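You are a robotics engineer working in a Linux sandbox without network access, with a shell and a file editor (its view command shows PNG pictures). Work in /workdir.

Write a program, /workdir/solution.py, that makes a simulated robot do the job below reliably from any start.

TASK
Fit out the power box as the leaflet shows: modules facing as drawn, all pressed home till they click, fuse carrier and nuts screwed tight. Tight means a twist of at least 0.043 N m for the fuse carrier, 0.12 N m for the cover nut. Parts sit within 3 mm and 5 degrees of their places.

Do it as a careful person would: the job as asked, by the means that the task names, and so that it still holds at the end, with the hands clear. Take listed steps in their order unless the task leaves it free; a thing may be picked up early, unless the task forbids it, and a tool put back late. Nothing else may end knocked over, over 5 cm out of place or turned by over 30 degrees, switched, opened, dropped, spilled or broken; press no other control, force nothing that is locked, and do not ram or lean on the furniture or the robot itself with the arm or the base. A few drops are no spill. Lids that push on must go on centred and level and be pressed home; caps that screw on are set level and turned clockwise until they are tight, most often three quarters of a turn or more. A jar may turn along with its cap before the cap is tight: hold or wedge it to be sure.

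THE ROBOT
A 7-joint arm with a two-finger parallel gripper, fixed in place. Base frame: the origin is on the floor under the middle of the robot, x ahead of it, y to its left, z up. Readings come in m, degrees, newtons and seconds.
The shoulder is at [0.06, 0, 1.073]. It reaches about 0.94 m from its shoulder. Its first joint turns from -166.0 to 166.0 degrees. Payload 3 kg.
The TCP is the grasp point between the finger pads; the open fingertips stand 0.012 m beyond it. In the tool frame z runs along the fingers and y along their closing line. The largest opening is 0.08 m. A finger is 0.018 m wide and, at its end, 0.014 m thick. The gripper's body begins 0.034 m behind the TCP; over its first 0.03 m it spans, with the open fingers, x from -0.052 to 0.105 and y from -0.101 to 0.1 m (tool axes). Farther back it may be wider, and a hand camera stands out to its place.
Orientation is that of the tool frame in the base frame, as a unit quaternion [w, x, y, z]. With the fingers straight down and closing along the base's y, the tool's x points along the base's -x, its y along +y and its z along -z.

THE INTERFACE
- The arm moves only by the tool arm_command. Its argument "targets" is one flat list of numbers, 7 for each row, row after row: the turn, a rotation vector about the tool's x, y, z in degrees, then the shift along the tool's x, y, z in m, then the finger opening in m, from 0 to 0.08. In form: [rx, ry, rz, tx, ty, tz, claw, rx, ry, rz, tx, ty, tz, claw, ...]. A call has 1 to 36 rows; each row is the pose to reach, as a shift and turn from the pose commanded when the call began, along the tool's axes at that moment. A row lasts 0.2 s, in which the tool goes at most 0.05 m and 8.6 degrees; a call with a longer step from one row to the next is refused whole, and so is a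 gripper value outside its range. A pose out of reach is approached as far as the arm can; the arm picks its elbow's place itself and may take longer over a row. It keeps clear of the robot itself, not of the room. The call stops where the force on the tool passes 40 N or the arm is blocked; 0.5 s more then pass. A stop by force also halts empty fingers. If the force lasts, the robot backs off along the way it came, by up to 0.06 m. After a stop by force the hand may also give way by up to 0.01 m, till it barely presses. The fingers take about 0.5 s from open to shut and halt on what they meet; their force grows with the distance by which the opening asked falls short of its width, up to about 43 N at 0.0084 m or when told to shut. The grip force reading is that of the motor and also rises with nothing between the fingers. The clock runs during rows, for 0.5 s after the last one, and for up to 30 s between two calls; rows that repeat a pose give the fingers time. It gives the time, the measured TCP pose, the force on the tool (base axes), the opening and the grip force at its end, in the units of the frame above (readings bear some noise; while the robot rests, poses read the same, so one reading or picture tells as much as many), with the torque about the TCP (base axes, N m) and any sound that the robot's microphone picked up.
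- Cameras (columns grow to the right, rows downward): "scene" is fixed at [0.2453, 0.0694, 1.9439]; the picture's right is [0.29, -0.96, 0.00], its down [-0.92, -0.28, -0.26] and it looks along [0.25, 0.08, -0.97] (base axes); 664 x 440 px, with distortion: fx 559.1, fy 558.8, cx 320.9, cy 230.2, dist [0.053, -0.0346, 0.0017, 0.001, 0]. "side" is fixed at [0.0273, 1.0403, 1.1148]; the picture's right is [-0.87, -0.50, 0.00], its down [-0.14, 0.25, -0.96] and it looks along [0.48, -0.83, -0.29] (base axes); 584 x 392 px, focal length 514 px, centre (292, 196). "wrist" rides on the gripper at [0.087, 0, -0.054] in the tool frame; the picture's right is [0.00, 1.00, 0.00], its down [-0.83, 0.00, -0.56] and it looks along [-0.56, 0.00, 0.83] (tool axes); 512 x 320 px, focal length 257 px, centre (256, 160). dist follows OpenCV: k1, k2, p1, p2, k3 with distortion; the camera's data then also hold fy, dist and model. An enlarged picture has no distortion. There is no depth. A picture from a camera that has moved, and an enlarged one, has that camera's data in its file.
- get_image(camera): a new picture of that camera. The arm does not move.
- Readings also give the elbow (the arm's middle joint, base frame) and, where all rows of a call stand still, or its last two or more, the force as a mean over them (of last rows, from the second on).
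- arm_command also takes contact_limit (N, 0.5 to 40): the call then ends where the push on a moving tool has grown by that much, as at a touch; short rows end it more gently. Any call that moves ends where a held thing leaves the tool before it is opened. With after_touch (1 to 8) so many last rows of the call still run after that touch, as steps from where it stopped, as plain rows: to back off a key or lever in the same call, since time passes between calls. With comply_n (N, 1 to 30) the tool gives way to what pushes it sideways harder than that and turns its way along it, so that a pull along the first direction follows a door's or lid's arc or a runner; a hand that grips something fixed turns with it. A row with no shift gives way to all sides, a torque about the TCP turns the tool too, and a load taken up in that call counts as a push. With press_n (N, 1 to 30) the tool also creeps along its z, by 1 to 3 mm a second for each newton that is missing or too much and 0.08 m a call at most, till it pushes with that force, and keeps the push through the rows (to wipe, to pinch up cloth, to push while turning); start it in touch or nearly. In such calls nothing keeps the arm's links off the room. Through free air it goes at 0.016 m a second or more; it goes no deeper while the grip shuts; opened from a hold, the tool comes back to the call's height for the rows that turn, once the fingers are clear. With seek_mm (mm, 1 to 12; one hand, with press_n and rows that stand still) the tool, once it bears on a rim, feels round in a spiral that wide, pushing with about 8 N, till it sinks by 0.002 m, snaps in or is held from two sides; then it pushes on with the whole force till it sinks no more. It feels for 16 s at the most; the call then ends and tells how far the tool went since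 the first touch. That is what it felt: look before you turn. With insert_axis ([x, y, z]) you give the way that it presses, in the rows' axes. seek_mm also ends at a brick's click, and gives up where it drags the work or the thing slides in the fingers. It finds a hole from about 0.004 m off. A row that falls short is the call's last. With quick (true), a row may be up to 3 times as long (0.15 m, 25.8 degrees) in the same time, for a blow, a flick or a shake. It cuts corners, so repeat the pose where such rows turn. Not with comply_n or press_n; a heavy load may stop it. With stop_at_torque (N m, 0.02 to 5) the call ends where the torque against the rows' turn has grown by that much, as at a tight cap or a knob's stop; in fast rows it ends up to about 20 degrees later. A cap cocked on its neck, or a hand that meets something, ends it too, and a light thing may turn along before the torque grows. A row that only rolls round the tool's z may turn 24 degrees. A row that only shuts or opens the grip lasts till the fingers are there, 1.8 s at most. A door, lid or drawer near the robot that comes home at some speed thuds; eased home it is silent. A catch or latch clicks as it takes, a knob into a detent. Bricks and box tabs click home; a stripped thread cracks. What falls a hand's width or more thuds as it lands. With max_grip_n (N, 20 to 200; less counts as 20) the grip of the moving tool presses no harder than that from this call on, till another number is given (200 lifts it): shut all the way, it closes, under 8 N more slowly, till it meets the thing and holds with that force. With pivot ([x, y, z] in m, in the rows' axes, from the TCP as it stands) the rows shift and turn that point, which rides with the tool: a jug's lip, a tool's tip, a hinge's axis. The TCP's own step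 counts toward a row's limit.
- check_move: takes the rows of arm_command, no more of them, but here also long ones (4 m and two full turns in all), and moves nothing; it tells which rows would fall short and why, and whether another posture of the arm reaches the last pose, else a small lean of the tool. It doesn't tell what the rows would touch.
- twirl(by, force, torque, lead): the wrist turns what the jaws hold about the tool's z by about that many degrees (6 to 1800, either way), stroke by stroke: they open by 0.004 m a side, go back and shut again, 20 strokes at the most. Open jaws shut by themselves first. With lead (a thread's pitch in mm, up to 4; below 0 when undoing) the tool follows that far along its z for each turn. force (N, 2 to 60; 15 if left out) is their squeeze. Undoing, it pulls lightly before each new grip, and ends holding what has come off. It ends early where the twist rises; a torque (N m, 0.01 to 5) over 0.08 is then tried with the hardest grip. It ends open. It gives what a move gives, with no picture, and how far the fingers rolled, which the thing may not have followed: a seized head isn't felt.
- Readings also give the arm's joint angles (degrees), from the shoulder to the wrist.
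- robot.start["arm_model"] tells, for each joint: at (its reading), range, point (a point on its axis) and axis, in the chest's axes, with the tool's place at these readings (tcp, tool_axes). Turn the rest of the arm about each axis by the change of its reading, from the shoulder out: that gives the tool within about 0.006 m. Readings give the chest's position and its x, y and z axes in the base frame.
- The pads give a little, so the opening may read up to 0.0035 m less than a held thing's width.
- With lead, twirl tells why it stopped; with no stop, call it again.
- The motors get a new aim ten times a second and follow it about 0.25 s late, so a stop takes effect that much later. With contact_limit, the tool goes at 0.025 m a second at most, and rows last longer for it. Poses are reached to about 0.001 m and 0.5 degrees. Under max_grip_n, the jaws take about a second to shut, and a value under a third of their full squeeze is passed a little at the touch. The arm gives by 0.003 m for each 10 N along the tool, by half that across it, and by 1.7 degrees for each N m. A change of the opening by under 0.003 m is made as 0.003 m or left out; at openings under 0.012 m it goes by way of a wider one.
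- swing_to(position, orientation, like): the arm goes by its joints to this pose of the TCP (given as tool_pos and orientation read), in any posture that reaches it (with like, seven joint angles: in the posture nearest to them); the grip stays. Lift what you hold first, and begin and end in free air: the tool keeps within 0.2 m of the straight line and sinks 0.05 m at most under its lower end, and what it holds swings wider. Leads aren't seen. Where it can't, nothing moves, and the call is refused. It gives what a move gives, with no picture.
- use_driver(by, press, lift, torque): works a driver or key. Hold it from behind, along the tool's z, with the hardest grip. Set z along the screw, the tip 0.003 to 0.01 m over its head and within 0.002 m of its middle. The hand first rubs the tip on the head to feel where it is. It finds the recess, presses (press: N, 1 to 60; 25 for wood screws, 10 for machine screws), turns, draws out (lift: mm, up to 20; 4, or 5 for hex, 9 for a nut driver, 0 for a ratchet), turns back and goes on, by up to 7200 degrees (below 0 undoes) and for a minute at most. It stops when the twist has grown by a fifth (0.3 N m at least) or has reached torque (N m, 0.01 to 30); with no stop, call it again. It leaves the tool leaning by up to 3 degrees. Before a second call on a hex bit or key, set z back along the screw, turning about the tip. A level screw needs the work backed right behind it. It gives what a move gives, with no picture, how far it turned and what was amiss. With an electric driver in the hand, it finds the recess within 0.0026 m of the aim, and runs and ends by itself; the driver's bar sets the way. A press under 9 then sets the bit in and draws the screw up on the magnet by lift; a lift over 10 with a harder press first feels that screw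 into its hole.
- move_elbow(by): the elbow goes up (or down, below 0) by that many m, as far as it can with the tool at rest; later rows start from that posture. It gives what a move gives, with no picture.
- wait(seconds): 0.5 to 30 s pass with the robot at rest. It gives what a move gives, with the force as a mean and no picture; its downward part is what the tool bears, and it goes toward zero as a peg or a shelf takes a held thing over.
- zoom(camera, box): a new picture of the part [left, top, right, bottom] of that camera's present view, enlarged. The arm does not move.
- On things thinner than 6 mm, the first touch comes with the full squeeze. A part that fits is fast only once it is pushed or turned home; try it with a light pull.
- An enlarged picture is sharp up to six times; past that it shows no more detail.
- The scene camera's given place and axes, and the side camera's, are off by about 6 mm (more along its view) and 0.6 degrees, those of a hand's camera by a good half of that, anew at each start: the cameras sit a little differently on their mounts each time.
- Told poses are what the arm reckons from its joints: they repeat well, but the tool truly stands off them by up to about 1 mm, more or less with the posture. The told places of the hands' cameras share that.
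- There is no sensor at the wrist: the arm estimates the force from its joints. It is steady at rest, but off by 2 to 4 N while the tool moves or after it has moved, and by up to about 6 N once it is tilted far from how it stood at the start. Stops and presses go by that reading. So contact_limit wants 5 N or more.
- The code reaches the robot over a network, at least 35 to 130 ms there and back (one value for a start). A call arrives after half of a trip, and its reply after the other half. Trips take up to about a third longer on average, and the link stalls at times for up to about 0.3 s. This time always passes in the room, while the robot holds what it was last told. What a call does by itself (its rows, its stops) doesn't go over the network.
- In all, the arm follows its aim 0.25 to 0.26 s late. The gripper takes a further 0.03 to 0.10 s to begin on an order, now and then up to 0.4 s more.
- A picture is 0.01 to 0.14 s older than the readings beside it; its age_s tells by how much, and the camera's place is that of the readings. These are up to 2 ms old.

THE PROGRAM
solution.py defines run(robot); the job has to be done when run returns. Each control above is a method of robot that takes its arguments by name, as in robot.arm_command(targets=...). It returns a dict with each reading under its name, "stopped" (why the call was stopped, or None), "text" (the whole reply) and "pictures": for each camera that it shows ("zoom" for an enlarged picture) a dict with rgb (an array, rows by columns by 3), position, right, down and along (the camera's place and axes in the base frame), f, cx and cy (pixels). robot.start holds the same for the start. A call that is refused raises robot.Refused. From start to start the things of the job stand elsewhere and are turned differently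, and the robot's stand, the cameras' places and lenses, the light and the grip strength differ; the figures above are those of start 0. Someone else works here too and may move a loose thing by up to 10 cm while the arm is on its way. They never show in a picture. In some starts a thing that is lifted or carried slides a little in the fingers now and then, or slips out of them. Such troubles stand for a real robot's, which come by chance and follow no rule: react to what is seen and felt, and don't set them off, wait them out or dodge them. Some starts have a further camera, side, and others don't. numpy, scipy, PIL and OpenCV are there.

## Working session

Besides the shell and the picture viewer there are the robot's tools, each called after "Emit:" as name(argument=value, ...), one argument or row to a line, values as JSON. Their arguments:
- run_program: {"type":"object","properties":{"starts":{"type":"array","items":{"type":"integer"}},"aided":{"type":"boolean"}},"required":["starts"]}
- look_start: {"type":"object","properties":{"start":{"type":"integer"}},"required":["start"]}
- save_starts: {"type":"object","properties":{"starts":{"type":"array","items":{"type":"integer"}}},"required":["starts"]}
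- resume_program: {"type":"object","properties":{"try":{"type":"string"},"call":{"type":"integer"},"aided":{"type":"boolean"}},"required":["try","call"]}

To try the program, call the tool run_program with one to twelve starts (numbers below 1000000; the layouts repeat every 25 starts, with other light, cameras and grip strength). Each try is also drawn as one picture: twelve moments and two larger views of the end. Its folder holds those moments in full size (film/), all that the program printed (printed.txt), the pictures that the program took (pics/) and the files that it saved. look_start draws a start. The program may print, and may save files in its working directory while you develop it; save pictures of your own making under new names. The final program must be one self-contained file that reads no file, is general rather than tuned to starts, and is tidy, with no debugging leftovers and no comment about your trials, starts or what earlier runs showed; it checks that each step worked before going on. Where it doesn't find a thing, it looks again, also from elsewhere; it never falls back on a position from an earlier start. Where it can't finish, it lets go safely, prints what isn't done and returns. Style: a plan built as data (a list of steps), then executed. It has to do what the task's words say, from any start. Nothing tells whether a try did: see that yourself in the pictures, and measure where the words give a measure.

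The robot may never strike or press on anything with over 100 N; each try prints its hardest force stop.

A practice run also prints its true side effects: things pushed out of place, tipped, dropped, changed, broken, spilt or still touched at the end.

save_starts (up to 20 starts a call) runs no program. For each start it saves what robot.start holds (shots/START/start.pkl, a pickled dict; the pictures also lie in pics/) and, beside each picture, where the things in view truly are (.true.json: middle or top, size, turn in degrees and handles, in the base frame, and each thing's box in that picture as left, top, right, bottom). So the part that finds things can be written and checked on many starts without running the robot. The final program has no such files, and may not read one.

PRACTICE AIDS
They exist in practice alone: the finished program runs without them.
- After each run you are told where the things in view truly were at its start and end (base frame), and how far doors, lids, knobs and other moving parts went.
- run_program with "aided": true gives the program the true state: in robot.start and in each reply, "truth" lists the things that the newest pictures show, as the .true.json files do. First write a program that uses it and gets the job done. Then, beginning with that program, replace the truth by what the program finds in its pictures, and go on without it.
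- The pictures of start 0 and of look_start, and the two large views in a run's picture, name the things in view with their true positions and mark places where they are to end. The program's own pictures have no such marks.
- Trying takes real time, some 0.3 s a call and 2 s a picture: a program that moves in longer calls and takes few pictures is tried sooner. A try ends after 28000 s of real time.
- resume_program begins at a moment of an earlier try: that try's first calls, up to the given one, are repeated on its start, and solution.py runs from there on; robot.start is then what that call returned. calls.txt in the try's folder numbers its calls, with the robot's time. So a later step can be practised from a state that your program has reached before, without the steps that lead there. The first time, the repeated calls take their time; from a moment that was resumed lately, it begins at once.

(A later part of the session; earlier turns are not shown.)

```bash
cd /workdir && cat parts/f_*.py parts/g_*.py
```

```text
# ---------------------------------------------------------------- moving

ROBOT_BLOCKS = [    # which of link_frames carries it, a block, and how far the robot stands out round that
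    (3, block((-85, -2, -2), (2, 71, 58)), .062), (4, block((-2, -2, -215), (2, 78, 1)), .06),
    (5, block((0, -8, 0), (88, 38, 10)), .05), (7, block((-46, -88, -158), (46, 88, -102)), .002),
    (7, block((-20, -101, -125), (20, 101, -34)), .004), (7, block((-52, -18, -82), (-25, 18, -44)), .003),
    (7, block((25, -6, -98), (81, 6, -69)), .002), (7, CAMERA @ block((-15, -7, -24), (15, 20, 4)), .002),
]
ROOM_BLOCKS = np.array([    # from the box: the table, the wall, and whatever stands on the benches to both sides
    block((-1500, -255, -100), (1500, 445, -45)), block((-1500, 445, -100), (1500, 500, 1500)),
    block((660, -255, -100), (1500, 445, 75)), block((-1500, -255, -100), (-660, 445, 75)),
])


def arm_gap(joints, obstacles):
    """How near the robot, without its fingers, comes to some blocks in a posture."""
    frames = link_frames(joints)
    blocks = np.array([frames[index] @ shape for index, shape, _ in ROBOT_BLOCKS])
    return (gaps(blocks, obstacles).min(1) - [padding for _, _, padding in ROBOT_BLOCKS]).min()


def blocks_of(things):
    return np.concatenate([thing.blocks for thing in things])


class Arm:
    """The robot's controls, in terms of poses."""

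    def __init__(self, robot):
        self.robot, self.reading = robot, robot.start
        self.opening, self.heard = robot.start["width"], ""
        self.idle = self.force      # the force that was last read in free air

    @property
    def pose(self):
        pose = shift(self.reading["tool_pos"])
        pose[:3, :3] = Rotation.from_quat(np.roll(self.reading["orientation"], -1)).as_matrix()
        return pose

    @property
    def joints(self):
        return np.array(self.reading["joint angles"])

    @property
    def width(self):
        return self.reading["width"]

    @property
    def force(self):
        return np.array(self.reading["wrist_force"])

    @property
    def clicked(self):
        """Whether a catch was heard to take, and not to let go again."""
        return self.heard.rfind("snap") > self.heard.rfind("pop")

    def call(self, control, **arguments):
        try:
            self.reading = getattr(self.robot, control)(**arguments)
        except self.robot.Refused as refusal:
            raise Refusal(f"{control} was refused: {refusal}") from refusal
        self.heard += str(self.reading.get("heard") or "")
        return self.reading["stopped"]

    def move(self, pose, step=0.03, rest=0, **options):
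        """Goes straight to a pose, in rows of some length, and rests for some more; tells why it was stopped, if so."""
        six = change(self.pose, pose)
        count = int(np.clip(np.ceil(max(norm(six[:3]) / step, np.degrees(norm(six[3:])) / 6)), 1, 36 - rest))
        shares = [*np.arange(1, count + 1) / count, *[1] * rest]
        rows = [[*np.degrees(six[3:]) * share, *six[:3] * share, self.opening] for share in shares]
        return self.call("arm_command", targets=np.ravel(rows).tolist(), **options)

    def glide(self, pose, **options):
        """A move that is to meet nothing."""
        if stopped := self.move(pose, **options):
            raise Trouble(f"the hand was stopped: {stopped}")

    def touch(self, pose, step=0.002):
        """Goes from free air towards a pose until it meets something."""
        self.idle = self.force
        self.move(pose, step, contact_limit=7)

    def ease(self):
        """Takes most of the downward push off the tool; the force reading is too rough to take all of it off."""
        for _ in range(3):
            push = (self.force - self.idle)[2]
            if push < 10:
                break
            self.move(up(2.3e-4 * (push - 6)) @ self.pose, rest=1)

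    def twirl(self, by, torque, lead):
        """Turns what is between the jaws, and leaves them open; tells whether it took the torque."""
        stopped = self.call("twirl", by=by, force=40, torque=torque, lead=lead)
        self.opening = self.width
        if stopped and "twist" not in stopped:
            raise Trouble(f"the turning was stopped: {stopped}")
        return bool(stopped)

    def grip(self, opening):
        self.opening = float(np.clip(opening, 0, 0.08))
        self.move(self.pose)

    def swing(self, joints):
        """Goes by the joints, in halves where the tool would leave the straight line by much or the robot asks for it."""
        halfway, turning = (self.joints + joints) / 2, abs(joints - self.joints).max()
        start, middle, end = self.pose, link_frames(halfway)[-1], link_frames(joints)[-1]
        if (norm((middle - (start + end) / 2)[:3, 3]) < 0.12 and middle[2, 3] > min(start[2, 3], end[2, 3]) - 0.025
                and turning < 150):
            try:
                stopped = self.call("swing_to", position=end[:3, 3].tolist(), like=joints.tolist(),
                                    orientation=np.roll(Rotation.from_matrix(end[:3, :3]).as_quat(), 1).tolist())
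            except Refusal:
                if turning < 15:
                    raise
            else:
                if stopped:
                    raise Trouble(f"the hand was stopped: {stopped}")
                return
        self.swing(halfway)
        self.swing(joints)

    def picture(self, middle=None, half=160):
        """The wrist camera's picture, or the part of it that reaches half so many pixels up and down from a middle."""
        if middle is None:
            return self.robot.get_image(camera="wrist")["pictures"]["wrist"]
        half = np.clip(half, 27, 160) * np.array([1.6, 1])
        middle = np.clip(middle, half, [512, 320] - half)
        return self.robot.zoom(camera="wrist", box=np.r_[middle - half, middle + half].tolist())["pictures"]["zoom"]


# ---------------------------------------------------------------- the bench and what is on it

SIDES = ((0, -10), (-70, 35), (90, -5), (90, 45), (-60, 0), (0, 30), (50, 20))      # yaws and pitches to look at a place from


def twins(kind):
    """The kinds that may look the same as this one unless they stand upright."""
    return next((pair for pair in (("fuse", "blank"), SQUARE) if kind in pair), (kind,))


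def may_be(part, kind):
    return part.kind == kind or part.tilt > 20 and part.kind in twins(kind)


def aim(point, yaw, pitch, distance):
    """The tool pose from which the wrist camera sees a point just over its picture's middle."""
    return shift(point) @ Rz(yaw) @ DOWN @ Ry(pitch) @ shift(-apply(CAMERA, unit(np.array([0, -.175, 1])) * distance))


def ways_out(pose, joints):
    """No posture, or one that is higher up than a pose, nearer to the middle of the arm's reach or off to one side."""
    outward = (pose[:3, 3] - SHOULDER) * [1, 1, 0]
    ahead, lack = Rz(heading(outward)), 0.5 - norm(outward)
    poses = [shift(apply(ahead, [np.clip(lack, -inward, inward), aside, lift])) @ pose for lift, inward, aside in
             ((.05, .05, 0), (0, .08, 0), (.12, .12, 0), (.12, 0, 0), (.2, .2, 0), (.32, .32, 0),
              (.08, .1, .07), (.08, .1, -.07))]
    return [[]] + [[way] for pose in poses if (way := posture(pose, joints)) is not None]


def level_route(start, end, lift):
    """Postures from one to another that keep the tool straight and level, some lift higher; None if there are none."""
    route, first, last = [start], link_frames(start)[-1], link_frames(end)[-1]
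    for share in np.linspace(0, 1, int(abs(end - start).max() / 45) + 3)[1:-1]:
        joints = start + share * (end - start)
        yaw, pitch = heading(link_frames(joints)[-1][:, 1]) - 90, pitch_of(first) + share * (pitch_of(last) - pitch_of(first))
        route.append(posture(up(lift) @ shift((first + share * (last - first))[:3, 3]) @ Rz(yaw) @ DOWN @ Ry(pitch), joints))
        if route[-1] is None:
            return None
    return route + [end]


class Bench:
    """Knows where things are, looks for them, and moves the hand among them."""

    def __init__(self, arm, kinds):
        self.arm, self.wanted = arm, list(kinds)
        self.mount, self.tint = np.eye(4), np.zeros(3)
        self.box, self.things = None, []
        self.held = None        # a Thing whose pose is in the tool frame
        self.goal = np.eye(4)   # where the hand set out for last
        self.shunned = []       # such goals after which the present step went wrong
        self.refused = []       # postures that the robot would not swing to
        self.surveys = 0        # how many this step has needed
        self.level = np.eye(4)  # axes, in the tool frame, that were level when it was picked up

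    @property
    def table(self):
        return self.box[2, 3] - BOX_HEIGHT

    def margin(self, points):
        """How far some points are within the table's edges."""
        return (np.ptp(TABLE, axis=0) / 2 - abs(apply(inv(self.box), points) - TABLE.mean(0)))[..., :2].min(-1)

    def others(self, thing=None):
        return [other for other in self.things if other is not thing]

    def alike(self, kind):
        return [thing for thing in self.things if thing.kind in twins(kind) and not thing.mounted]

    def needed(self, kind):
        return sum(map(self.wanted.count, twins(kind)))

    def lacking(self):
        """The kinds of small parts of which fewer are known for sure than the job still needs."""
        return {kind for kind in self.wanted if kind != "cover"
                and sum(thing.likelihood > 1.8 * FINDABLE[kind] for thing in self.alike(kind)) < self.needed(kind)}

    def screens(self, thing=None):
        return self.others(thing) + fingers(self.arm.pose, self.arm.width)

    def obstacles(self, thing=None):
        return np.concatenate([self.box @ ROOM_BLOCKS, blocks_of(self.others(thing))])

    def view(self, point=None, radius=0.0):
        """The wrist camera's view, enlarged to some radius round a point if one is given."""
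        if point is None:
            return balance(View(self.arm.picture(), self.mount), self.tint)
        local = apply(inv(self.arm.pose @ CAMERA @ self.mount), point)
        picture = self.arm.picture(local[:2] / local[2] * 257 + [256, 160], radius / local[2] * 257)
        return balance(View(picture, self.mount), self.tint)

    def is_free(self, route, growth):
        """Whether robot and load keep clear on a way through some postures; from its ends the room asked grows by degrees."""
        obstacles = self.obstacles()
        carried = blocks_of(fingers(np.eye(4), self.arm.width) + [self.held] * bool(self.held))
        way = np.vstack([np.linspace(a, b, int(abs(b - a).max() / 3) + 2) for a, b in zip(route, route[1:])])

        def room(joints):
            frames = link_frames(joints)
            return min(arm_gap(joints, obstacles), gaps(frames[-1] @ carried, obstacles).min(), frames[3, 0, 3] - REAR + 0.02)

        needed = np.min([room(way[end]) - 0.003 + growth * abs(way - way[end]).max(1) for end in (0, -1)], 0)
        return all(room(joints) > min(least, 0.02) for joints, least in zip(way, needed))

    def travel(self, pose, like=None):
        """Swings the tool to a pose in free air, as low as is safe."""
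        self.goal, start, end = pose, self.arm.joints, posture(pose, like)
        if end is None:
            raise Trouble("a pose is out of reach")
        routes = [[start, *first, *last, end] for first in ways_out(self.arm.pose, start) for last in ways_out(pose, end)]
        routes.sort(key=lambda route: norm(np.diff(route, axis=0), axis=1).sum())
        if self.held:       # what falls from higher up bounces farther
            routes[1:1] = filter(None, (level_route(start, end, lift) for lift in (0, 0.025, 0.05)))
        route = next((route for growth in (0.001, 0.0003) for route in routes if self.is_free(route, growth)), None)
        if route is None:
            raise Trouble("there is no free way to a pose")
        try:
            for joints in route[1:]:
                self.arm.swing(joints)
        except Refusal:
            self.refused.append(end)
            raise

    def can_travel(self, pose):
        try:
            self.travel(pose)
        except Trouble:
            return False
        return True

    def locate_box(self):
        """Looks round for what is most like the box; the cover, with its two windows, is much like it from afar."""
        facing, found = heading(self.arm.pose[:3, 3] - SHOULDER), []
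        for azimuth in sorted((-80, -45, 0, 45, 80), key=lambda a: abs(a - facing) + 200 * (abs(a) > 45)):
            if abs(azimuth) <= 45 or all(likeness < 0.77 for _, likeness in found):
                ahead = shift(*SHOULDER[:2], 0) @ Rz(azimuth)
                self.arm.swing(posture(ahead @ shift(.38, 0, 1.2) @ DOWN @ Ry(5)))
                found.append(find_box(self.view(), ahead @ shift(.55, 0, .785) @ Rz(-90), 0.4, np.arange(-90, 91, 3)))
        if not any(self.measure_box(box) for box, likeness in sorted(found, key=lambda hit: -hit[1]) if likeness > 0.6):
            raise Trouble("the box is not to be found")

    def measure_box(self, box):
        """Measures the box and the camera's mount from several sides; tells whether the views agree."""
        self.box, self.mount, sightings = box, np.eye(4), []
        self.things = [Thing("box", box, mounted=True)]
        self.things += [Thing("leaflet", box @ shift(x, 0.09, -BOX_HEIGHT) @ Rx(60)) for x in (-0.2, 0.2)]     # where it could be
        for yaw, pitch in SIDES:
            if len(sightings) < 4 and self.can_travel(aim(box[:3, 3], heading(box[:3, 3] - SHOULDER) + yaw, pitch, 0.32)):
                view = View(self.arm.picture([256, 115], 115), self.mount)
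                seen, _ = find_box(view, self.box, 0.025, np.arange(-4, 5))
                seen, quality = refine(BOX_TOP, seen, view, [.01] * 3 + [.05] * 3, (5, 4, 3, 2, 2))
                if quality > 0.5:
                    sightings.append((view.told, inv(view.pose) @ seen))
                    self.mount, self.box, error = calibrate(sightings, self.box)
        self.things[0].pose = self.box
        return len(sightings) >= 3 and error < 0.003

    def lookout(self, x, y):
        """The tool pose for a wide view of the table from over a place (from the box), with its near edge at the top."""
        outward = (apply(self.box, [x, y, 0]) - SHOULDER) * [1, 1, 0]
        eye = SHOULDER * [1, 1, 0] + unit(outward) * np.clip(norm(outward), 0.27, 0.53) + [0, 0, self.table + 0.58]
        lean = np.degrees(np.arctan2(-0.275 - apply(inv(self.box), eye)[1], 0.58)) + 32
        return shift(eye) @ Rz(heading(self.box[:, 1])) @ DOWN @ Ry(34.2 - lean) @ shift(-CAMERA[:3, 3])

    def locate_leaflet(self):
        """Also takes the table's colour, by which all other colours are judged."""
        self.travel(self.lookout(0, -0.16))
        view = self.view()
        self.tint += np.median(
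            sample(view.tints, view.project(apply(self.box, patch([0, 0, -BOX_HEIGHT], .24, .02)))[None])[0], 0)
        self.things[1:] = find_leaflet(self.view(), self.box, self.things[:1] + fingers(self.arm.pose, self.arm.width))

    def note(self, thing, share=1.0):
        """Takes in a thing that was seen, if it has some share of the likelihood asked for, and drops less likely rivals."""
        if thing.likelihood < share * FINDABLE[thing.kind] or self.margin(thing.middle) < 0:
            return False
        rivals = [other for other in self.things
                  if not other.mounted and max(other.radius, thing.radius) < 0.05 and overlap(thing, other) > 0.009]
        if any(other.likelihood > thing.likelihood for other in rivals):
            return False
        self.things = [other for other in self.things if other not in rivals] + [thing]
        if len(alike := self.alike(thing.kind)) > max(self.needed(thing.kind), 1):
            self.things.remove(min(alike, key=lambda other: other.likelihood))
        return thing in self.things

    def scan(self, x, least):
        """Finds what lies on the part of the table round some x; least is how odd a spot has to be for a closer look."""
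        wide, tried = self.view(), []
        for kind in ("cover", "rack"):
            if kind in (*self.wanted, "rack") and not any(thing.kind == kind for thing in self.things):
                thing = find_flat(kind, wide, apply(self.box, patch([x, 0, -BOX_HEIGHT], 0.27, 0.006)), self.screens())
                if (depth := overlap(thing, self.things[0])) < 0.02 and self.note(thing):
                    if kind == "rack":
                        self.scan_rack(thing)
                    elif depth > 0:     # it leans on the box
                        thing.pose = refit_cover(thing, wide, self.screens(thing), self.table).pose
        while len(tried) < 30:
            pixel, oddness = oddest_spot(wide, self.box, self.screens(), tried)
            if oddness < least:
                break
            tried.append(pixel)
            spot = wide.on_level(pixel, self.table + 0.015)
            if abs(apply(inv(self.box), spot)[0] - x) < 0.42:
                self.note(recognise(self.view(spot, 0.06), spot - [0, 0, 0.015], 0.026, self.wanted, self.screens()))

    def scan_rack(self, rack):
        for x in (-0.09, -0.045, 0.045, 0.09):
            if set(CAPS) & set(self.wanted):
                spot = apply(rack.pose, [x, 0, 0])
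                self.note(recognise(self.view(spot, 0.04), spot, 0.012, set(CAPS) & set(self.wanted), self.screens(), 1))

    def two_views(self, point, radius):
        """Views of a place from two clearly different sides, as far as they can be had."""
        views = []
        for yaw, pitch in sorted(SIDES, key=lambda side: abs(side[1] - (24, 24, -10, 10)[self.surveys % 4])):
            pose = aim(point, heading(point - SHOULDER) + yaw, pitch, 0.32)
            ray = unit(point - (pose @ CAMERA)[:3, 3])
            if len(views) < 2 and all(ray @ unit(point - view.eye) < 0.9 for view in views) and self.can_travel(pose):
                views.append(self.view(point, radius))
        return views

    def scan_tops(self):
        """Looks for what is lacking on the box, the cover and the rack."""
        if self.needed("cover") and not self.alike("cover") and self.can_travel(self.lookout(0, -0.16)):
            spots = np.vstack([patch([0, 0, height], 0.2, 0.007) for height in (-0.015, 0.02)])
            self.note(find_flat("cover", self.view(), apply(self.box, spots), self.screens(), lean=24), 2)
        for base in self.things[:1] + self.alike("cover") + self.alike("rack"):
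            if self.lacking() and len(views := self.two_views(base.pose[:3, 3], 0.13)) == 2:
                for thing in list(find_on(base, views, self.lacking(), self.things)):
                    thing.likelihood /= 1 + sum(norm(goal[:2, 3] - thing.middle[:2]) < 0.02 for goal in self.shunned)
                    self.note(thing, 0.5 if thing.kind in ("blank", "fuse", "knob", *SQUARE) else 1)     # faint on metal

    def survey(self):
        """Forgets the loose things and finds them anew; while a step lasts, each time from elsewhere and more keenly."""
        aside, least = ((0.0, 0.75), (0.12, 0.5), (-0.12, 0.35))[self.surveys % 3]
        self.surveys += 1
        self.arm.grip(0.08)
        known = [thing for thing in self.things if not thing.mounted]
        for x in (0.36, 0, -0.36):
            if self.can_travel(self.lookout(x + aside, abs(aside) - 0.16)):
                self.things = [thing for thing in self.things if thing not in known]
                self.scan(x + aside, least)
        self.scan_tops()

    def look_round(self):
        self.locate_box()
        self.locate_leaflet()
        self.survey()
        self.surveys = 0

    def loose(self, kind):
        """The part of a kind that lies on the box, or else nearest; looks again, also from elsewhere, if none is known."""
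        for look_again in (True, True, True, False):
            if parts := [part for part in self.alike(kind) if may_be(part, kind)]:
                part = min(parts, key=lambda part: (part.middle[2] < self.table + 0.038, part.kind != kind,
                                                    norm(part.middle - SHOULDER)))
                part.kind = kind
                return part
            if look_again:
                self.survey()
        raise Trouble(f"the {kind} is not to be found")

    def study(self, cap):
        """Sees from straight above how a cap lies, since from aside all ways look alike; only its foot has a hole."""
        poses = sorted((aim(cap.middle, yaw, 24, 0.2) for yaw in range(0, 360, 30)),
                       key=lambda pose: apart(self.arm.pose, pose)[1])
        if not any(map(self.can_travel, poses)):
            raise Trouble(f"the {cap.kind} can't be seen from above")
        view = self.view(cap.middle, 0.045)
        seen = recognise(view, np.r_[cap.middle[:2], cap.floor], 0.02, [cap.kind], self.screens(cap))
        if 25 < seen.tilt < 155:
            mistaken = cap.likelihood == np.inf and seen.pose[:2, 2] @ cap.pose[:2, 2] < -0.5       # it was laid down otherwise
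        else:
            mistaken = is_open(seen, view) != (seen.tilt > 90)
        if mistaken:
            seen.pose = seen.pose @ up(CORNERS[cap.kind][:, 2].max()) @ Rx(180)
        return seen

    def observe(self, part):
        """Looks closely at a loose part; gives it as it lies now, or None, forgetting it, if it isn't there."""
        if part.kind in CAPS and not part.studied:
            seen = self.study(part)
        else:
            view, others = self.view(part.middle, part.radius + 0.022), self.screens(part)
            if part.kind in CAPS:
                seen = relocate(part, view, 0.014, others)
            elif part.kind == "cover":
                seen = refit_cover(part, view, others, self.table)
            else:
                kinds = family_of(part.kind) & set(self.wanted)
                lifts = (0, -.006, .006, .012) if part.floor > self.table + 0.004 else (0,)
                spots = [np.r_[part.middle[:2], part.floor + lift] for lift in lifts]
                seen = max((recognise(view, spot, 0.014, kinds, others) for spot in spots), key=lambda thing: thing.likelihood)
        seen.studied = True
        self.things.remove(part)
        if self.note(seen, 0.3 if part.kind in CAPS else 0.5):
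            return seen
        self.shunned.append(self.goal)
        return None
```

```bash
cd /workdir && cat parts/h_*.py
```

```text
# ---------------------------------------------------------------- taking and setting down

HOVER = 0.09
GRIP_HEIGHTS = {**dict.fromkeys(NARROW + SQUARE, .0135),
                "carrier": .015, "lens": .0145, "knob": .015, "nut": .018, "cover": .0255}


@dataclass
class Grasp:
    """A way to take a part: the tool's pose, what the jaws will span at least and at most, and the posture over it."""
    tool: np.ndarray
    least: float
    width: float
    opening: float
    above: np.ndarray
    cost: float


def span_along(thing, axis):
    """Where along an axis the gripped piece of a thing begins and ends."""
    pieces = thing.solids[-1:] if thing.kind == "cover" else thing.solids
    ends = [apply(thing.pose, piece.points) @ axis + side * piece.rounding for piece in pieces for side in (-1, 1)]
    return np.concatenate(ends).min(), np.concatenate(ends).max()


def upright_grips(kind):
    """The tool's poses, from a part, in which it is mounted."""
    aside = 0.015 if kind == "cover" else 0     # so that the ends of its windows are in view
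    return up(GRIP_HEIGHTS[kind]) @ Rz(np.arange(0, 360, 15 if kind in ROUND else 180)) @ DOWN @ shift(aside, 0, 0)


def shortfall(kind, in_hand):
    """How far over its seat a part that is held so has to stay, for the fingertips to go no lower than is right."""
    return max(GRIP_HEIGHTS[kind] - 0.013 - min(finger.floor for finger in fingers(inv(in_hand), 0.03)), 0)


def over_floor(tool, floor):
    """A tool pose, raised as far as its fingertips need to clear a floor."""
    return up(max(floor + 0.0025 - fingers(tool, 0)[0].floor, 0)) @ tool


def grip_centre(part):
    return apply(part.pose, [0, 0, {"cover": .021, "carrier": .008}.get(part.kind, .007)])


def grip_lines(part):
    """The nearly level lines along which the jaws can shut on a part: each one's heading, a point on it, and a cost."""
    centre = grip_centre(part)
    lines = [(part.pose[:3, 1], centre, 0)]
    if part.kind != "cover":
        lines += [(part.pose[:3, 0], centre, 0), (part.pose[:3, 2], part.middle, 1)]
    if part.kind in ROUND and not 25 < part.tilt < 155:
        lines += [((part.pose @ Rz(yaw))[:3, 0], centre, 0) for yaw in (30, 60, 120, 150)]
    return [(heading(axis), point, cost) for axis, point, cost in lines if abs(axis[2]) < 0.35]


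def leaning_grips(part):
    """Tool poses with the jaws flat on two opposite sides of a part, at various leans, each with a cost."""
    return [(over_floor(shift(point) @ Rz(line + side) @ DOWN @ Ry(pitch) @ up(-0.003), part.floor), cost)
            for line, point, cost in grip_lines(part) for side in (-90, 90)
            for pitch in (0, 15, -15, 25, -25, 35, -35, 45, 52, 60)]


def bite(part, tool):
    """What share of a finger's pad lies over the part."""
    local = inv(part.pose) @ tool
    eye = apply(local, [0, 1, 0])
    rays = apply(local, patch([0, 0.003, 0], 0.008, 0.002)[:, [0, 2, 1]]) - eye
    return np.isfinite([solid.distance(eye, rays)[0] for solid in part.solids if not solid.flat]).any(0).mean()


def makeshift_grips(part):
    """As leaning_grips, for a part that is hard to get at: askew, high up on it or off its middle."""
    lines = grip_lines(part)
    centre, top = grip_centre(part) if part.kind == "cover" else part.middle, part.corners[:, 2].max()
    for yaw in np.arange(0, 360, 9) + (lines[0][0] if lines else 0):
        askew = min([abs((yaw - line) % 180 - 90) for line, _, _ in lines], default=0)
        asides = (0,) if askew > 14 else (0, -.03, .03) if part.kind == "cover" else (0, -.009, .009, -.015, .015)
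        for aside, pitch, high in product(asides, (0, 15, -15, 30, -30, 42, 52, 60), (0, 1, 2)):
            if askew < 10 or part.kind != "cover":
                tool = shift(centre) @ Rz(yaw) @ shift(aside, 0, 0) @ DOWN @ Ry(pitch) @ up(-0.005)
                tool = over_floor(tool, max(part.floor, top - (1, 0.015, 0.009)[high]))
                if (share := bite(part, tool)) > 0.12:
                    yield tool, (askew / 25) ** 2 + 0.5 * bool(aside) + 0.3 * high + 0.4 / share


def rests(kind):
    """How a part can be turned to be let go of on the table, those ways first that leave it nearest to upright."""
    if kind in ROUND:       # from a slant, a cap settles on its foot or on its side
        slants = (90, -90, 110, -110) if kind == "carrier" else (0, 20, -20, 32, -32, 90, -90, 110, -110, 125, -125)
        return [Ry(slant) @ Rz(spin) for slant in slants for spin in range(0, 180, 30)]
    return [np.eye(4)] if kind == "cover" else [*Ry([0, 81, -81]), *Rx([75, -75]), *Ry([103, -103]), *Rx([103, -103])]


def can_rest(in_hand, rest):
    """Whether the hand is clear of the table when what it holds so is turned as a rest says."""
    tool = rest @ inv(in_hand)
    return abs(tool[2, 1]) < 0.3 and -40 < pitch_of(tool) < 62


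class Handler(Bench):
    """Picks parts up, and turns them over on the table until they can be taken the way that they are mounted."""

    def approach(self, tool, opening, part=None, nearest=0.0005):
        """The posture over a tool pose from which the hand comes straight down to it, and its cost; None if it can't."""
        joints = posture(tool)
        above = None if joints is None else posture(up(HOVER) @ tool, joints)
        if above is None or abs(above - joints).max() > 45 or any(abs(above - other).max() < 12 for other in self.refused):
            return None
        obstacles = self.obstacles(part)
        hand = min(arm_gap(joints, obstacles), arm_gap(above, obstacles))
        tips = gaps(blocks_of(fingers(tool, opening)), obstacles[1:]).min()
        if hand < nearest or tips < 0.0005:
            return None
        cost = (strain(joints) + strain(above)) / 2 + 0.01 / (hand + 0.005) + 0.004 / (tips + 0.003) + 2 * (1 + tool[2, 2]) ** 2
        return above, cost + sum(distance < 0.02 and angle < 12
                                 for distance, angle in (apart(goal, up(HOVER) @ tool) for goal in self.shunned))

    def grasp(self, part, tool, cost, firm):
        """The Grasp for a tool pose, centred between the part's sides; None if there is no room for it."""
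        closing = tool[:3, 1]
        low, high = span_along(part, closing)
        tool, width = shift(closing * ((low + high) / 2 - tool[:3, 3] @ closing)) @ tool, high - low
        squared = np.ptp(span_along(part, part.pose[:3, abs(closing @ part.pose[:3, :3]).argmax()]))    # as the jaws will set it
        for slack, tight in ((0.014, 0), (0.007, 1)):
            if width + slack <= 0.08 and (way := self.approach(tool, width + slack, part, 0.0005 if firm else -0.003)):
                turning = apart(self.arm.pose, tool)[1]
                cost += way[1] + tight + 0.7 * (turning > 12) + turning / 300
                return Grasp(tool, squared - 0.006 if firm else 0.008, width, width + slack, way[0], cost)
        return None

    def grasps(self, part, grips, firm=True):
        return sorted(filter(None, (self.grasp(part, *grip, firm) for grip in grips)), key=lambda grasp: grasp.cost)

    def delivery(self, kind, in_hand, width, place):
        """For a part that is held so: its pose at its place, the posture over it and the cost; None if there is none."""
        turns = range(0, 360, 15) if kind in ROUND else (0,) if kind in FACINGS else (0, 180)
        short = up(shortfall(kind, in_hand) + 0.001)
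        pitch = pitch_of(place @ inv(in_hand))
        if pitch < -60:     # the camera would hang too low
            return None
        ways = [(place @ Rz(yaw), self.approach(short @ place @ Rz(yaw) @ inv(in_hand), width + 0.008)) for yaw in turns]
        return min(((pose, way[0], way[1] + max(abs(pitch) - 45, 0) / 25) for pose, way in ways if way),
                   key=lambda option: option[2], default=None)

    def final_grasp(self, part, place):
        """The best Grasp with which a part can go straight to its place; None if there is none."""
        frame = part.pose if part.kind == "cover" else shift(part.pose[:3, 3]) @ Rz(heading(part.pose[:, 0]))
        tools = frame @ upright_grips(part.kind) if part.tilt < (40 if part.kind == "cover" else 12) else []
        grips = leaning_grips(part) if part.kind == "carrier" and part.tilt < 135 else [(tool, 0) for tool in tools]
        options = []
        for grasp in self.grasps(part, grips):
            if len(options) < 10 and (way := self.delivery(part.kind, inv(grasp.tool) @ part.pose, grasp.width, place)):
                options.append((grasp.cost + way[2], grasp))
        return min(options, key=lambda option: option[0], default=(0, None))[1]

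    def open_spots(self, part):
        """Some places well within reach and the table's edges, with much room round them and not far from the part."""
        spots = apply(self.box, [[x, y, -BOX_HEIGHT] for x in np.arange(-.5, .51, .025) for y in np.arange(-.15, .3, .025)])
        room = gaps(shift(spots) @ block((-1, -1, 1), (1, 1, 60)), blocks_of(self.others(part))).min(1) - part.radius
        reach = norm((spots - SHOULDER)[:, :2], axis=1)
        way = norm(spots - part.middle, axis=1) + norm(spots - self.box[:3, 3], axis=1)
        cost = 0.04 / np.clip(room, 1e-4, 0.09) + 8 * np.maximum(abs(reach - 0.5) - 0.1, 0) + way
        cost += 6 * np.exp(-self.margin(spots) / 0.06)
        chosen = []
        for i in np.argsort(cost):
            if room[i] > 0.01 and len(chosen) < 4 and all(norm(spots[i] - spot) > 0.06 for spot in chosen):
                chosen.append(spots[i])
        return chosen

    def outlook(self, part):
        """The cost of the next move with a part: taking it if it stands, standing it up, or laying it down if upside down."""
        if part.tilt < 12:
            return 0 if any(self.grasp(part, tool, 0, True) for tool in part.pose @ upright_grips(part.kind)) else 10
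        goals = rests(part.kind) if part.tilt > 155 else [np.eye(4)]
        grips = [grip for grip in leaning_grips(part) if any(can_rest(inv(grip[0]) @ part.pose, goal) for goal in goals)]
        return min([grasp.cost for grasp in self.grasps(part, grips)], default=10)

    def landings(self, part, in_hand, width, rest, like):
        """The ways to set a part that is held so down in a rest, from a posture like this: each one's cost and pose."""
        rest, later = resting(part.kind, rest), copy(self)
        later.things = self.others(part)
        for rank, spot in enumerate(self.open_spots(part)):
            for yaw in heading(spot - SHOULDER) - heading((rest @ inv(in_hand))[:, 1]) + 90 + np.arange(-120, 211, 30):
                pose = shift(spot) @ Rz(yaw) @ rest
                if way := self.approach(pose @ inv(in_hand), width + 0.014, part):
                    yield way[1] + 0.2 * rank + abs(way[0] - like).max() / 150 + later.outlook(Thing(part.kind, pose)), pose

    def regrasp(self, part):
        """A Grasp, and a pose on the open table to set the part down in: as nearly upright as one move can make it."""
        grasps, ways = self.grasps(part, leaning_grips(part)), [*rests(part.kind), part.pose]
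        if not grasps:
            grasps, ways = self.grasps(part, makeshift_grips(part), firm=False), [part.pose]
        for rest in ways:
            options = []
            for grasp in grasps:
                if len(options) < 50 and can_rest(inv(grasp.tool) @ part.pose, rest):
                    options += [(grasp.cost + cost, grasp, pose) for cost, pose in
                                self.landings(part, inv(grasp.tool) @ part.pose, grasp.width, rest, grasp.above)]
            if options:
                return min(options, key=lambda option: option[0])[1:]
        raise Trouble(f"there is no way to take the {part.kind}")

    def pick(self, part, grasp):
        """From over the part: comes down on it, grips it and lifts it."""
        self.arm.opening = grasp.opening
        closing = grasp.tool[:3, 1]
        self.arm.glide(shift(0.04 * unit([0, 0, 1] - closing * closing[2])) @ grasp.tool)
        self.arm.touch(grasp.tool, 0.004)
        if apart(self.arm.pose, grasp.tool)[0] > 0.005:
            raise Trouble(f"the hand met something on its way down to the {part.kind}")
        self.arm.grip(0)
        if not grasp.least < self.arm.width < grasp.width + 0.003:
            raise Trouble(f"the jaws missed the {part.kind}")
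        self.things.remove(part)
        self.held = Thing(part.kind, inv(self.arm.pose) @ part.pose)
        self.held.pose[1, 3] = (inv(grasp.tool) @ part.pose)[1, 3]
        self.level = Ry(-pitch_of(grasp.tool))
        self.arm.glide(up(HOVER) @ self.arm.pose, step=0.02)

    def check_hold(self):
        if self.arm.width < 0.007:
            raise Trouble(f"the {self.held.kind} has left the hand")

    def look_in_hand(self, view):
        """Measures how the part sits between the jaws; it may have slid along the pads or turned on them."""
        tool, held, screens = self.arm.pose, self.held, fingers(self.arm.pose, self.arm.width)
        self.check_hold()
        before, scale = tool @ held.pose, view.scale(apply(tool, held.middle))

        def fitted(guess, rise):
            return refine(held.solids, guess, view, (.002, .001, rise, .015, .08, .015),
                          [2 * scale, 1.2 * scale, 2.5, 2], screens, tool @ self.level)[0]

        def merit(pose):
            distance, angle = apart(before, pose)
            return edge_gain(held.solids, pose, view, screens) - 800 * distance - 0.3 * angle

        turns = shift(-tool[:3, 3]) @ tool @ Ry(np.arange(-24, 25, 4)) @ shift(-held.middle) @ held.pose
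        spots = apply(tool, patch([0, 0, 0], 0.01, 0.001)[:, [0, 2, 1]] + held.middle)
        hits = search(held.solids, turns, spots, view, edge_maps(view.image, scale), screens)
        pose = max((fitted(guess, 0.002) for guess in [before, *[pose for _, pose in hits[:3]]]), key=merit)
        if held.kind in ROUND:      # too small to tell its distance by its size, unless it has plainly slid
            unmoved = fitted(before, 1e-5)
            if apart(before, unmoved)[0] < 0.002 and merit(unmoved) > merit(pose) - 12:
                pose = unmoved
        held.pose = inv(tool) @ pose

    def hand_view(self):
        picture = self.arm.picture() if self.held.kind == "cover" else self.arm.picture([256, 225], 95)
        return balance(View(picture, self.mount), self.tint)

    def let_go(self, slack):
        """Takes the push off, opens the jaws by some slack if they are on something, and draws straight up."""
        self.arm.ease()
        if slack and self.arm.width > 0.003:
            self.arm.grip(self.arm.width + slack)
        self.held = None
        self.arm.glide(up(HOVER) @ self.arm.pose, step=0.02)

    def set_down(self, pose):
        """Sets the held part down in a pose on the table and draws back."""
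        self.travel(up(HOVER) @ pose @ inv(self.held.pose))
        self.check_hold()
        tool, part = pose @ inv(self.held.pose), Thing(self.held.kind, pose, np.inf)
        self.arm.glide(up(0.022) @ tool, rest=1)
        self.arm.touch(up(-0.005) @ tool)
        self.let_go(0.014)
        self.things.append(part)
        return part

    def withdraw(self):
        """From wherever a trouble has left the hand: raises it, and puts what it still holds on the open table."""
        if self.held and self.arm.width < 0.007:
            self.held = None
        if self.box is None:
            return
        if not self.held and self.arm.opening < self.arm.width - 0.003:
            self.arm.ease()
            self.arm.grip(self.arm.width + 0.008)
        stopped = self.arm.move(up(max(self.box[2, 3] + 0.11 - self.arm.pose[2, 3], 0)) @ self.arm.pose, step=0.01)
        if stopped:
            self.let_go(0.008)
        if self.held:
            self.look_in_hand(self.hand_view())
            part = Thing(self.held.kind, self.arm.pose @ self.held.pose)
            for rest in [*rests(part.kind), DOWN @ self.held.pose]:
                if can_rest(self.held.pose, rest) and (
                        ways := list(self.landings(part, self.held.pose, self.arm.width, rest, self.arm.joints))):
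                    self.set_down(min(ways, key=lambda way: way[0])[1])
                    return
            raise Trouble(f"there is nowhere to put the {part.kind}")

    def stand_clear(self):
        if self.box is not None:
            self.withdraw()
            self.travel(self.lookout(0, -0.16))

    def fetch(self, kind, place):
        """Ends with a part of this kind in the hand, held so that it can go to its place."""
        part, looks = None, 0       # looks counts the close ones since the part last moved
        for _ in range(24):
            if part is None or part.kind != kind:
                part, looks = self.loose(kind), 0
            if kind not in CAPS or part.studied:
                grasp, rest = self.final_grasp(part, place), None
                if grasp is None:
                    grasp, rest = self.regrasp(part)
                distance, angle = apart(self.arm.pose, up(HOVER) @ grasp.tool)
                there = distance < 0.025 and angle < 12
                if not there:
                    self.travel(up(HOVER) @ grasp.tool, grasp.above)
                if looks >= (1 if there else 3):
                    self.pick(part, grasp)
                    if rest is None:
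                        return
                    part, looks = self.set_down(rest), 0
            seen = self.observe(part)
            part, looks = seen, looks + 1 if seen and norm(seen.middle - part.middle) < 0.006 else 0
            if part and may_be(part, kind):
                part.kind = kind
        raise Trouble(f"the {kind} could not be brought into the hand")
```

```bash
cd /workdir && cat parts/i_*.py; cat dev/hooks.py; cat dev/sm.sh
```

```text
# ---------------------------------------------------------------- fitting

TRIES = 10


@dataclass
class Step:
    """A part and its place from the box. Over that place it may meet a rim at the height entry, and is in under sunk."""
    kind: str
    place: np.ndarray
    entry: float
    sunk: float
    finish: str
    torque: float = 0.0
    lead: float = 0.0


class Fitter(Handler):
    """Mounts parts on the box."""

    entered = None      # the part that is in its place but not yet known to be fast
    setbacks = 0        # how many troubles there were since it went in

    def sight_box(self, view):
        """The box's pose as it shows in a view, by its own edges and those of the parts on it."""
        mounted = [thing for thing in self.things if thing.mounted and thing.kind in GRIP_HEIGHTS]
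        solids = BOX_TOP + [solid.moved(inv(self.box) @ thing.pose)
                            for thing in mounted for solid in thing.solids if solid.paint != "body"]
        screens = fingers(self.arm.pose, self.arm.width)
        if self.held:
            screens.append(Thing("cover's bars" if self.held.kind == "cover" else self.held.kind, self.arm.pose @ self.held.pose))
        return refine(solids, self.box, view, (.002, .002, .002, .004, .004, .008), (5, 4, 3, 2), screens)[0]

    def align(self, seat, height):
        """Holds the part some height over its seat (from the box), as seen together; gives the tool's pose when seated."""
        for _ in range(4):
            self.look_in_hand(self.hand_view())
            tool = self.sight_box(self.view()) @ seat @ inv(self.held.pose)
            off, angle = (tool - self.arm.pose)[:3, 3] + [0, 0, height], apart(tool, self.arm.pose)[1]
            if norm(off[:2]) < 0.0006 and angle < 1:
                break
            self.arm.glide(up(height) @ tool, rest=2)
        return tool

    def over(self, tool):
        """How much higher the tool is than a pose."""
        return (self.arm.pose - tool)[2, 3]

    def insert(self, step):
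        """Brings the held part to its place and lets it in; gives the tool's pose at which it will be home."""
        way = self.delivery(step.kind, self.held.pose, self.arm.width, self.box @ step.place)
        if way is None:
            raise Trouble(f"the {step.kind} can't reach its place as it is held")
        pose, above, _ = way
        self.travel(up(HOVER) @ pose @ inv(self.held.pose), above)
        self.look_in_hand(view := self.hand_view())
        if not faces_right(Thing(step.kind, self.arm.pose @ self.held.pose), view, self.screens()):
            raise Trouble(f"the {step.kind} faces the wrong way in the hand")
        self.arm.glide(up(step.entry + 0.007) @ pose @ inv(self.held.pose), rest=2, contact_limit=12)
        tool = self.align(inv(self.box) @ pose, step.entry + 0.007)
        short = shortfall(step.kind, self.held.pose)
        if short > step.sunk - 0.001 or pitch_of(tool) < -63:
            raise Trouble(f"the {step.kind} has slid too far between the jaws")
        sunk = min(step.sunk, short + 0.003) if short > 0.003 else step.sunk
        self.arm.heard = ""
        self.arm.touch(up(short or -0.001) @ tool)
        if self.over(tool) > sunk:
            self.check_hold()
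            self.arm.move(self.arm.pose, rest=4, press_n=9, seek_mm=4, insert_axis=(-self.arm.pose[2, :3]).tolist())
        self.check_hold()
        if self.over(tool) > step.sunk or norm((self.arm.pose - tool)[:2, 3]) > 0.0045:
            raise Trouble(f"the {step.kind} didn't go into its place")
        self.entered, self.held, self.setbacks = Thing(step.kind, pose, mounted=True), None, 0
        self.things.append(self.entered)
        if short > 0.0005 or tool[2, 2] > -0.995:
            self.let_go(0.008)
            return None
        return tool

    def reach_over(self, height, opening):
        """Goes over the entered part, ready to come straight down to a height on it; gives that tool pose."""
        part = self.entered
        tools = part.pose @ up(height - GRIP_HEIGHTS[part.kind]) @ upright_grips(part.kind)
        ways = [(tool, *way) for tool in tools if (way := self.approach(tool, opening, part))]
        if not ways:
            raise Trouble(f"the {part.kind} can't be reached in its place")
        tool, above, _ = min(ways, key=lambda way: way[2] + apart(self.arm.pose, way[0])[1] / 300)
        self.travel(up(HOVER) @ tool, above)
        self.arm.opening = opening
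        self.arm.glide(up(0.03) @ tool, rest=2)
        return tool

    def press_home(self):
        """Pushes ever harder until the part clicks, and lets go of it."""
        for force in (15, 22, 30, 30):
            if not self.arm.clicked:
                self.arm.move(self.arm.pose, rest=6, press_n=force)
        for _ in range(5):
            if not self.arm.clicked and self.arm.move(up(-0.001) @ self.arm.pose, rest=1):
                break
        self.let_go(0.008)

    def snap(self, step, tool):
        """Presses the part home with the grip that brought it; failing that, with the shut fingertips on its top."""
        if tool is not None:
            self.press_home()
        if not self.arm.clicked:
            self.arm.touch(up(-0.002) @ self.reach_over(CORNERS[step.kind][:, 2].max() + 0.012, 0.0))
            self.press_home()
        if not self.arm.clicked:
            raise Trouble(f"the {step.kind} didn't click")

    def screw(self, step, tool):
        """Runs the part down its thread until it takes the twist asked for, and turns on a little for a margin."""
        if tool is None:
            width = np.ptp(CORNERS[step.kind][:, 0])
            tool = self.reach_over(GRIP_HEIGHTS[step.kind], width + 0.012)
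            self.arm.touch(up(0.004) @ tool)
            self.arm.grip(0)
            if abs(self.arm.width - width) > 0.004:
                self.forget_entered()
                raise Trouble(f"the {step.kind} is no longer in its place")
        self.arm.move(self.arm.pose, rest=4, press_n=5)
        for by, lead in ((360, step.lead), *[(1080, step.lead / 4)] * 3):
            if self.arm.twirl(by, step.torque, lead):
                break
            self.arm.glide(up(0.0015 - self.over(tool)) @ self.arm.pose, step=0.004)
        else:
            raise Trouble(f"the {step.kind} didn't come tight")
        self.arm.twirl(45, 1.5 * step.torque, step.lead / 4)
        self.let_go(0)

    def lay(self, step, tool):
        if tool is not None:
            self.let_go(0.008)

    def sight_entered(self):
        """Whether the entered part is to be seen at its place, and whether it sits right there."""
        part = self.entered
        view, others = self.view(part.middle, part.radius + 0.03), self.screens(part)
        pose = self.sight_box(view) @ inv(self.box) @ part.pose
        guesses = [Thing(part.kind, fit(part.solids, up(height) @ pose, view, others,
                                        (.002, .002, .002, .03, .03, .03), (2, 1.2, 0))) for height in (0, 0.004, 0.008)]
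        seen = likeliest(guesses, view, others)
        if seen.likelihood < guesses[0].likelihood + 120:
            seen = guesses[0]
        there, (distance, angle) = seen.likelihood > -150, apart(pose, seen.pose)
        return there, there and distance < 0.0035 and angle < 5 and faces_right(seen, view, others)

    def forget_entered(self):
        self.things.remove(self.entered)
        self.entered = None

    def fit_part(self, step):
        """One try at a step, from where an earlier one left it."""
        tool = None
        if self.entered is None:
            self.fetch(step.kind, self.box @ step.place)
            tool = self.insert(step)
        getattr(self, step.finish)(step, tool)
        if not self.sight_entered()[1]:
            raise Trouble(f"the {step.kind} doesn't sit in its place")
        self.entered = None
        self.wanted.remove(step.kind)
        self.shunned, self.surveys = [], 0

    def recover(self):
        """Frees the hand and looks round anew; a pushed-in part that gives trouble twice is to be taken out again."""
        self.withdraw()
        if self.entered:
            self.setbacks += 1
            if not self.sight_entered()[0] or self.setbacks > 1 and self.entered.kind not in ("carrier", "nut"):
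                self.forget_entered()
        if self.entered is None and len(self.things) > 3:
            self.survey()

    def persist(self, name, action):
        """Does something, and after a trouble tries it again; tells whether it worked."""
        for attempt in range(TRIES):
            try:
                if attempt:
                    self.recover()
                action()
                return True
            except Exception as trouble:        # a fit that breaks down on an odd picture is a trouble, too
                print(f"{name}, try {attempt + 1}: {trouble}")
                self.shunned.append(self.goal)
        return False


PLAN = [
    *[Step(kind, place, .020, .0165, "snap") for kind, place in
      zip(("socket", "switch", "socket", "switch", "dimmer"), BACK_ROW)],
    *[Step(kind, place, .020, .0165, "snap") for kind, place in
      zip(("fuse", "blank", "main switch", "lamp", "charger", "charger", "data", "data"), FRONT_ROW)],
    Step("carrier", FRONT_ROW[0] @ up(.012), .022, .012, "screw", torque=0.043, lead=2.0),
    Step("lens", FRONT_ROW[3] @ up(.012), .006, .0038, "snap"),
    Step("knob", BACK_ROW[4] @ up(.012), .009, .006, "snap"),
    Step("cover", np.eye(4), .017, .004, "lay"),
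    *[Step("nut", stud @ up(.008), .009, .007, "screw", torque=0.12, lead=0.8) for stud in STUDS],
]


def carry_out(fitter, steps):
    """Takes the steps in their order, and tells which are left undone."""
    steps = list(steps)
    while steps and fitter.persist(steps[0].kind, lambda: fitter.fit_part(steps[0])):
        steps.pop(0)
    return steps


def run(robot):
    fitter = Fitter(Arm(robot), [step.kind for step in PLAN])
    undone = carry_out(fitter, PLAN) if fitter.persist("looking round", fitter.look_round) else PLAN
    fitter.persist("clearing the hand", fitter.stand_clear)
    print("Not done: " + ", ".join(step.kind for step in undone) if undone else "The power box is fitted out.")


# ================================================================ development hooks
import pickle, time, os, traceback, base64
np.set_printoptions(suppress=True, linewidth=200, precision=1)
LOG = open('log.txt', 'w'); DEV = dict(calls=0, pics=0, f=None, t0=time.time())
say = print
def print(*a):
    f = DEV['f']; say('[%d %.0fs]' % (DEV['calls'], f.arm.reading['time'] if f else 0), *a, file=LOG, flush=True)
def xyzy(T): return np.r_[np.round(T[:3,3]*1000,1), np.round(Rotation.from_matrix(T[:3,:3]).as_euler('ZYX',degrees=True),1)].tolist()
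def wrap(cls, name, after=None, before=None):
    old = getattr(cls, name)
    def new(self, *a, **k):
        m = before(self, *a, **k) if before else None
        r = old(self, *a, **k)
        if after: after(self, r, m, *a, **k)
        return r
    setattr(cls, name, new)
def overlay(view, items, text, screens=()):
    im = np.uint8(view.rgb[:, :, ::-1]).copy()
    for solids, pose in items:
        for p in outline(solids, pose, view, screens)[1]: cv2.circle(im, tuple(np.round(p*16).astype(int)), 12, (255,0,255), -1, cv2.LINE_AA, 4)
    cv2.putText(im, '%d %s' % (DEV['calls'], text), (4, 20), 0, .7, (0,255,255), 2)
    cv2.imwrite('o%04d_%s.jpg' % (DEV['calls'], text.split()[0]), im)
def _call(self, r, m, control, **k):
    DEV['calls'] += 1; t = self.reading['text']; head = t[:t.find('time:')].strip().replace('\n', ' ')
    if head or self.reading.get('heard'): print('     >', control, head[:260], '|', self.reading.get('heard') or '')
wrap(Arm, 'call', _call)
def _pic(self, r, m, *a):
    DEV['calls'] += 1; f = DEV['f']
    if KEEP: pickle.dump(dict(r, tool=self.pose, width=self.width, mount=f.mount, tint=f.tint, box=f.box, things=[(t.kind, t.pose, t.mounted) for t in f.things], held=f.held and (f.held.kind, f.held.pose)), open('p%04d.pkl' % DEV['calls'], 'wb'))
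wrap(Arm, 'picture', _pic)
def _view(self, r, m, *a): DEV['view'] = r
wrap(Bench, 'view', _view)
def _note(self, r, m, thing, *a):
    if thing.kind not in ('cover', 'rack') or r:
        print('   saw', thing.kind, round(thing.likelihood), xyzy(inv(self.box) @ thing.pose), '' if r else 'REJECTED')
        overlay(DEV['view'], [(thing.solids, thing.pose)], 'saw %s %d' % (thing.kind, thing.likelihood), self.screens(thing))
wrap(Bench, 'note', _note)
wrap(Bench, 'locate_box', lambda s, r, m: print('box', xyzy(s.box), 'mount', xyzy(s.mount)))
wrap(Bench, 'survey', lambda s, r, m, *a: print('SURVEY', a, 'missing', [k for k in set(s.wanted) if sum(t.kind == k and not t.mounted for t in s.things) < s.wanted.count(k)]))
def _hand(self, r, m, view):
    d = change(self.held.pose @ inv(m), np.eye(4)); sc = fingers(self.arm.pose, self.arm.width + .002)
    print('   in hand', xyzy(inv(self.held.pose)), 'moved', -d[:3]*1000, -np.degrees(d[3:]), 'gain %.0f' % edge_gain(self.held.solids, self.arm.pose @ self.held.pose, view, sc))
    overlay(view, [(self.held.solids, self.arm.pose @ self.held.pose)], 'hand', sc)
wrap(Handler, 'look_in_hand', _hand, lambda s, v: s.held.pose.copy())
wrap(Handler, 'pick', lambda s, r, m, part, g: print('  picked', part.kind, 'width %.1f of %.1f' % (s.arm.width*1000, g.width*1000), 'pitch %.0f cost %.1f' % (np.degrees(np.arctan2(g.tool[2,0], -g.tool[2,2])), g.cost)))
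wrap(Handler, 'set_down', lambda s, r, m, pose: print('  set down', xyzy(inv(s.box) @ pose), 'pitch %.0f' % np.degrees(np.arctan2(s.arm.pose[2,0], -s.arm.pose[2,2]))))
def _sight(self, r, m, view):
    print('   box seen', xyzy(inv(self.box) @ r))
    overlay(view, [(BOX_TOP + [s.moved(inv(self.box) @ t.pose) for t in self.things if t.mounted and t.kind in GRIP_HEIGHTS for s in t.solids], r)], 'box', fingers(self.arm.pose, self.arm.width) + ([Thing(self.held.kind, self.arm.pose @ self.held.pose)] if self.held else []))
wrap(Fitter, 'sight_box', _sight)
def _state(self, step):
    print('STEP', [i for i, s in enumerate(PLAN) if s is step][0], step.kind, 'real %.0f' % (time.time() - DEV['t0']))
    st = {k: v for k, v in self.__dict__.items() if k not in ('arm', 'things', 'held')}
    st = {k: v for k, v in st.items() if k != 'entered'}
    if not os.path.exists('state%02d.pkl' % [i for i, s in enumerate(PLAN) if s is step][0]): pickle.dump((st, [dict(t.__dict__) for t in self.things], self.arm.opening, DEV['calls']), open('state%02d.pkl' % [i for i, s in enumerate(PLAN) if s is step][0], 'wb'))
wrap(Fitter, 'fit_part', before=_state)
def _touch(self, r, m, pose, step=0): print('   touch short by %.1f' % ((self.pose - pose)[2, 3] * 1000), self.force - self.idle)
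wrap(Arm, 'touch', _touch)
wrap(Arm, 'ease', lambda s, r, m: print('   ease', m[0], s.force - s.idle, '%.1f' % ((s.pose - m[1])[2, 3] * 1000)), lambda s: (s.force - s.idle, s.pose))
def _move(self, r, m, pose, step=0, rest=0, **k):
    if 'press_n' in k: print('   press', k['press_n'], 'SEEK' * ('seek_mm' in k), (self.pose - m)[:3, 3] * 1000, self.force - self.idle)
wrap(Arm, 'move', _move, lambda s, *a, **k: s.pose)
wrap(Arm, 'twirl', lambda s, r, m, *a: print('   twirl', a, 'sank %.1f' % ((m - s.pose)[2, 3] * 1000), s.reading['fingers rolled'], r), lambda s, *a: s.pose)
_lk = likeliest
def likeliest(*a):
    DEV['seen'] = _lk(*a); return DEV['seen']
_fr = faces_right
def faces_right(*a):
    keep = DEV.get('seen'); r = _fr(*a); DEV['seen'] = keep; return r
def _confirm(self, r, m):
    seen = DEV['seen']; view = DEV['view']; d = change(self.entered.pose, seen.pose)
    print('  CONFIRM' if r[1] else '  UNCONFIRMED', seen.kind, round(seen.likelihood), r, d[:3] * 1000, np.degrees(d[3:]))
    overlay(view, [(seen.solids, seen.pose)], 'done', self.screens(self.entered))
wrap(Fitter, 'sight_entered', _confirm)
wrap(Handler, 'withdraw', before=lambda s: print('  WITHDRAW', s.held and s.held.kind, s.arm.width, s.box is not None and xyzy(inv(s.box) @ s.arm.pose)))
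_init = Bench.__init__
def _newinit(self, *a): _init(self, *a); DEV['f'] = self
Bench.__init__ = _newinit
def restore(robot, blob):
    st, things, opening, DEV['calls'] = pickle.loads(base64.b64decode(blob))
    f = Fitter(Arm(robot), []); f.__dict__.update(st); f.things = [Thing(**t) for t in things]; f.arm.opening = opening
    return f
_hh = is_open
def is_open(thing, view):
    r = _hh(thing, view); print('    hollowness', thing.kind, int(r)); return r
_sw = Arm.swing
def _swing(self, joints):
    a, t = self.joints, self.reading['time']
    try: _sw(self, joints)
    except Trouble as e: print('     SWING FAILED', a, joints, e); raise
    if abs(self.joints - joints).max() > 25: print('     odd swing', a, joints, self.joints, '%.1f' % (self.reading['time'] - t))
Arm.swing = _swing
def traced(cls, name):
    old = getattr(cls, name)
    def new(self, *a):
        try: return old(self, *a)
        except Trouble: raise
        except Exception: print(traceback.format_exc()); raise
    setattr(cls, name, new)
for name in ('fit_part', 'recover', 'look_round', 'stand_clear'): traced(Fitter, name)
real_run = run
def run(robot):
    try: (dev_run if 'dev_run' in globals() else real_run)(robot)
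    except Exception: print(traceback.format_exc()); say('CRASH', traceback.format_exc()[-300:])
    print('END real %.0f' % (time.time() - DEV['t0']))
KEEP = True
#!/bin/bash
for d in /workdir/runs/$1_*; do echo "== $(basename $d) $(grep -c CONFIRM $d/log.txt) done; $(tail -n 2 $d/log.txt | head -1 | cut -c1-70)"; grep -E "try [0-9]+:|Traceback|Error" $d/log.txt | sed -E 's/^\[([0-9]+) [0-9]+s\]/\1/; s/try [0-9]+: //; s/the hand was stopped: (stopped in row [0-9]+: )?//' | cut -c1-70 | awk '{k=$0; sub(/^[0-9]+ /,"",k); if(k==p){n++} else {if(n>0)printf " (x%d more)",n; printf "%s%s", (NR>1?"; ":""), $0; n=0}; p=k} END{if(n>0)printf " (x%d more)",n; print ""}'; done
```

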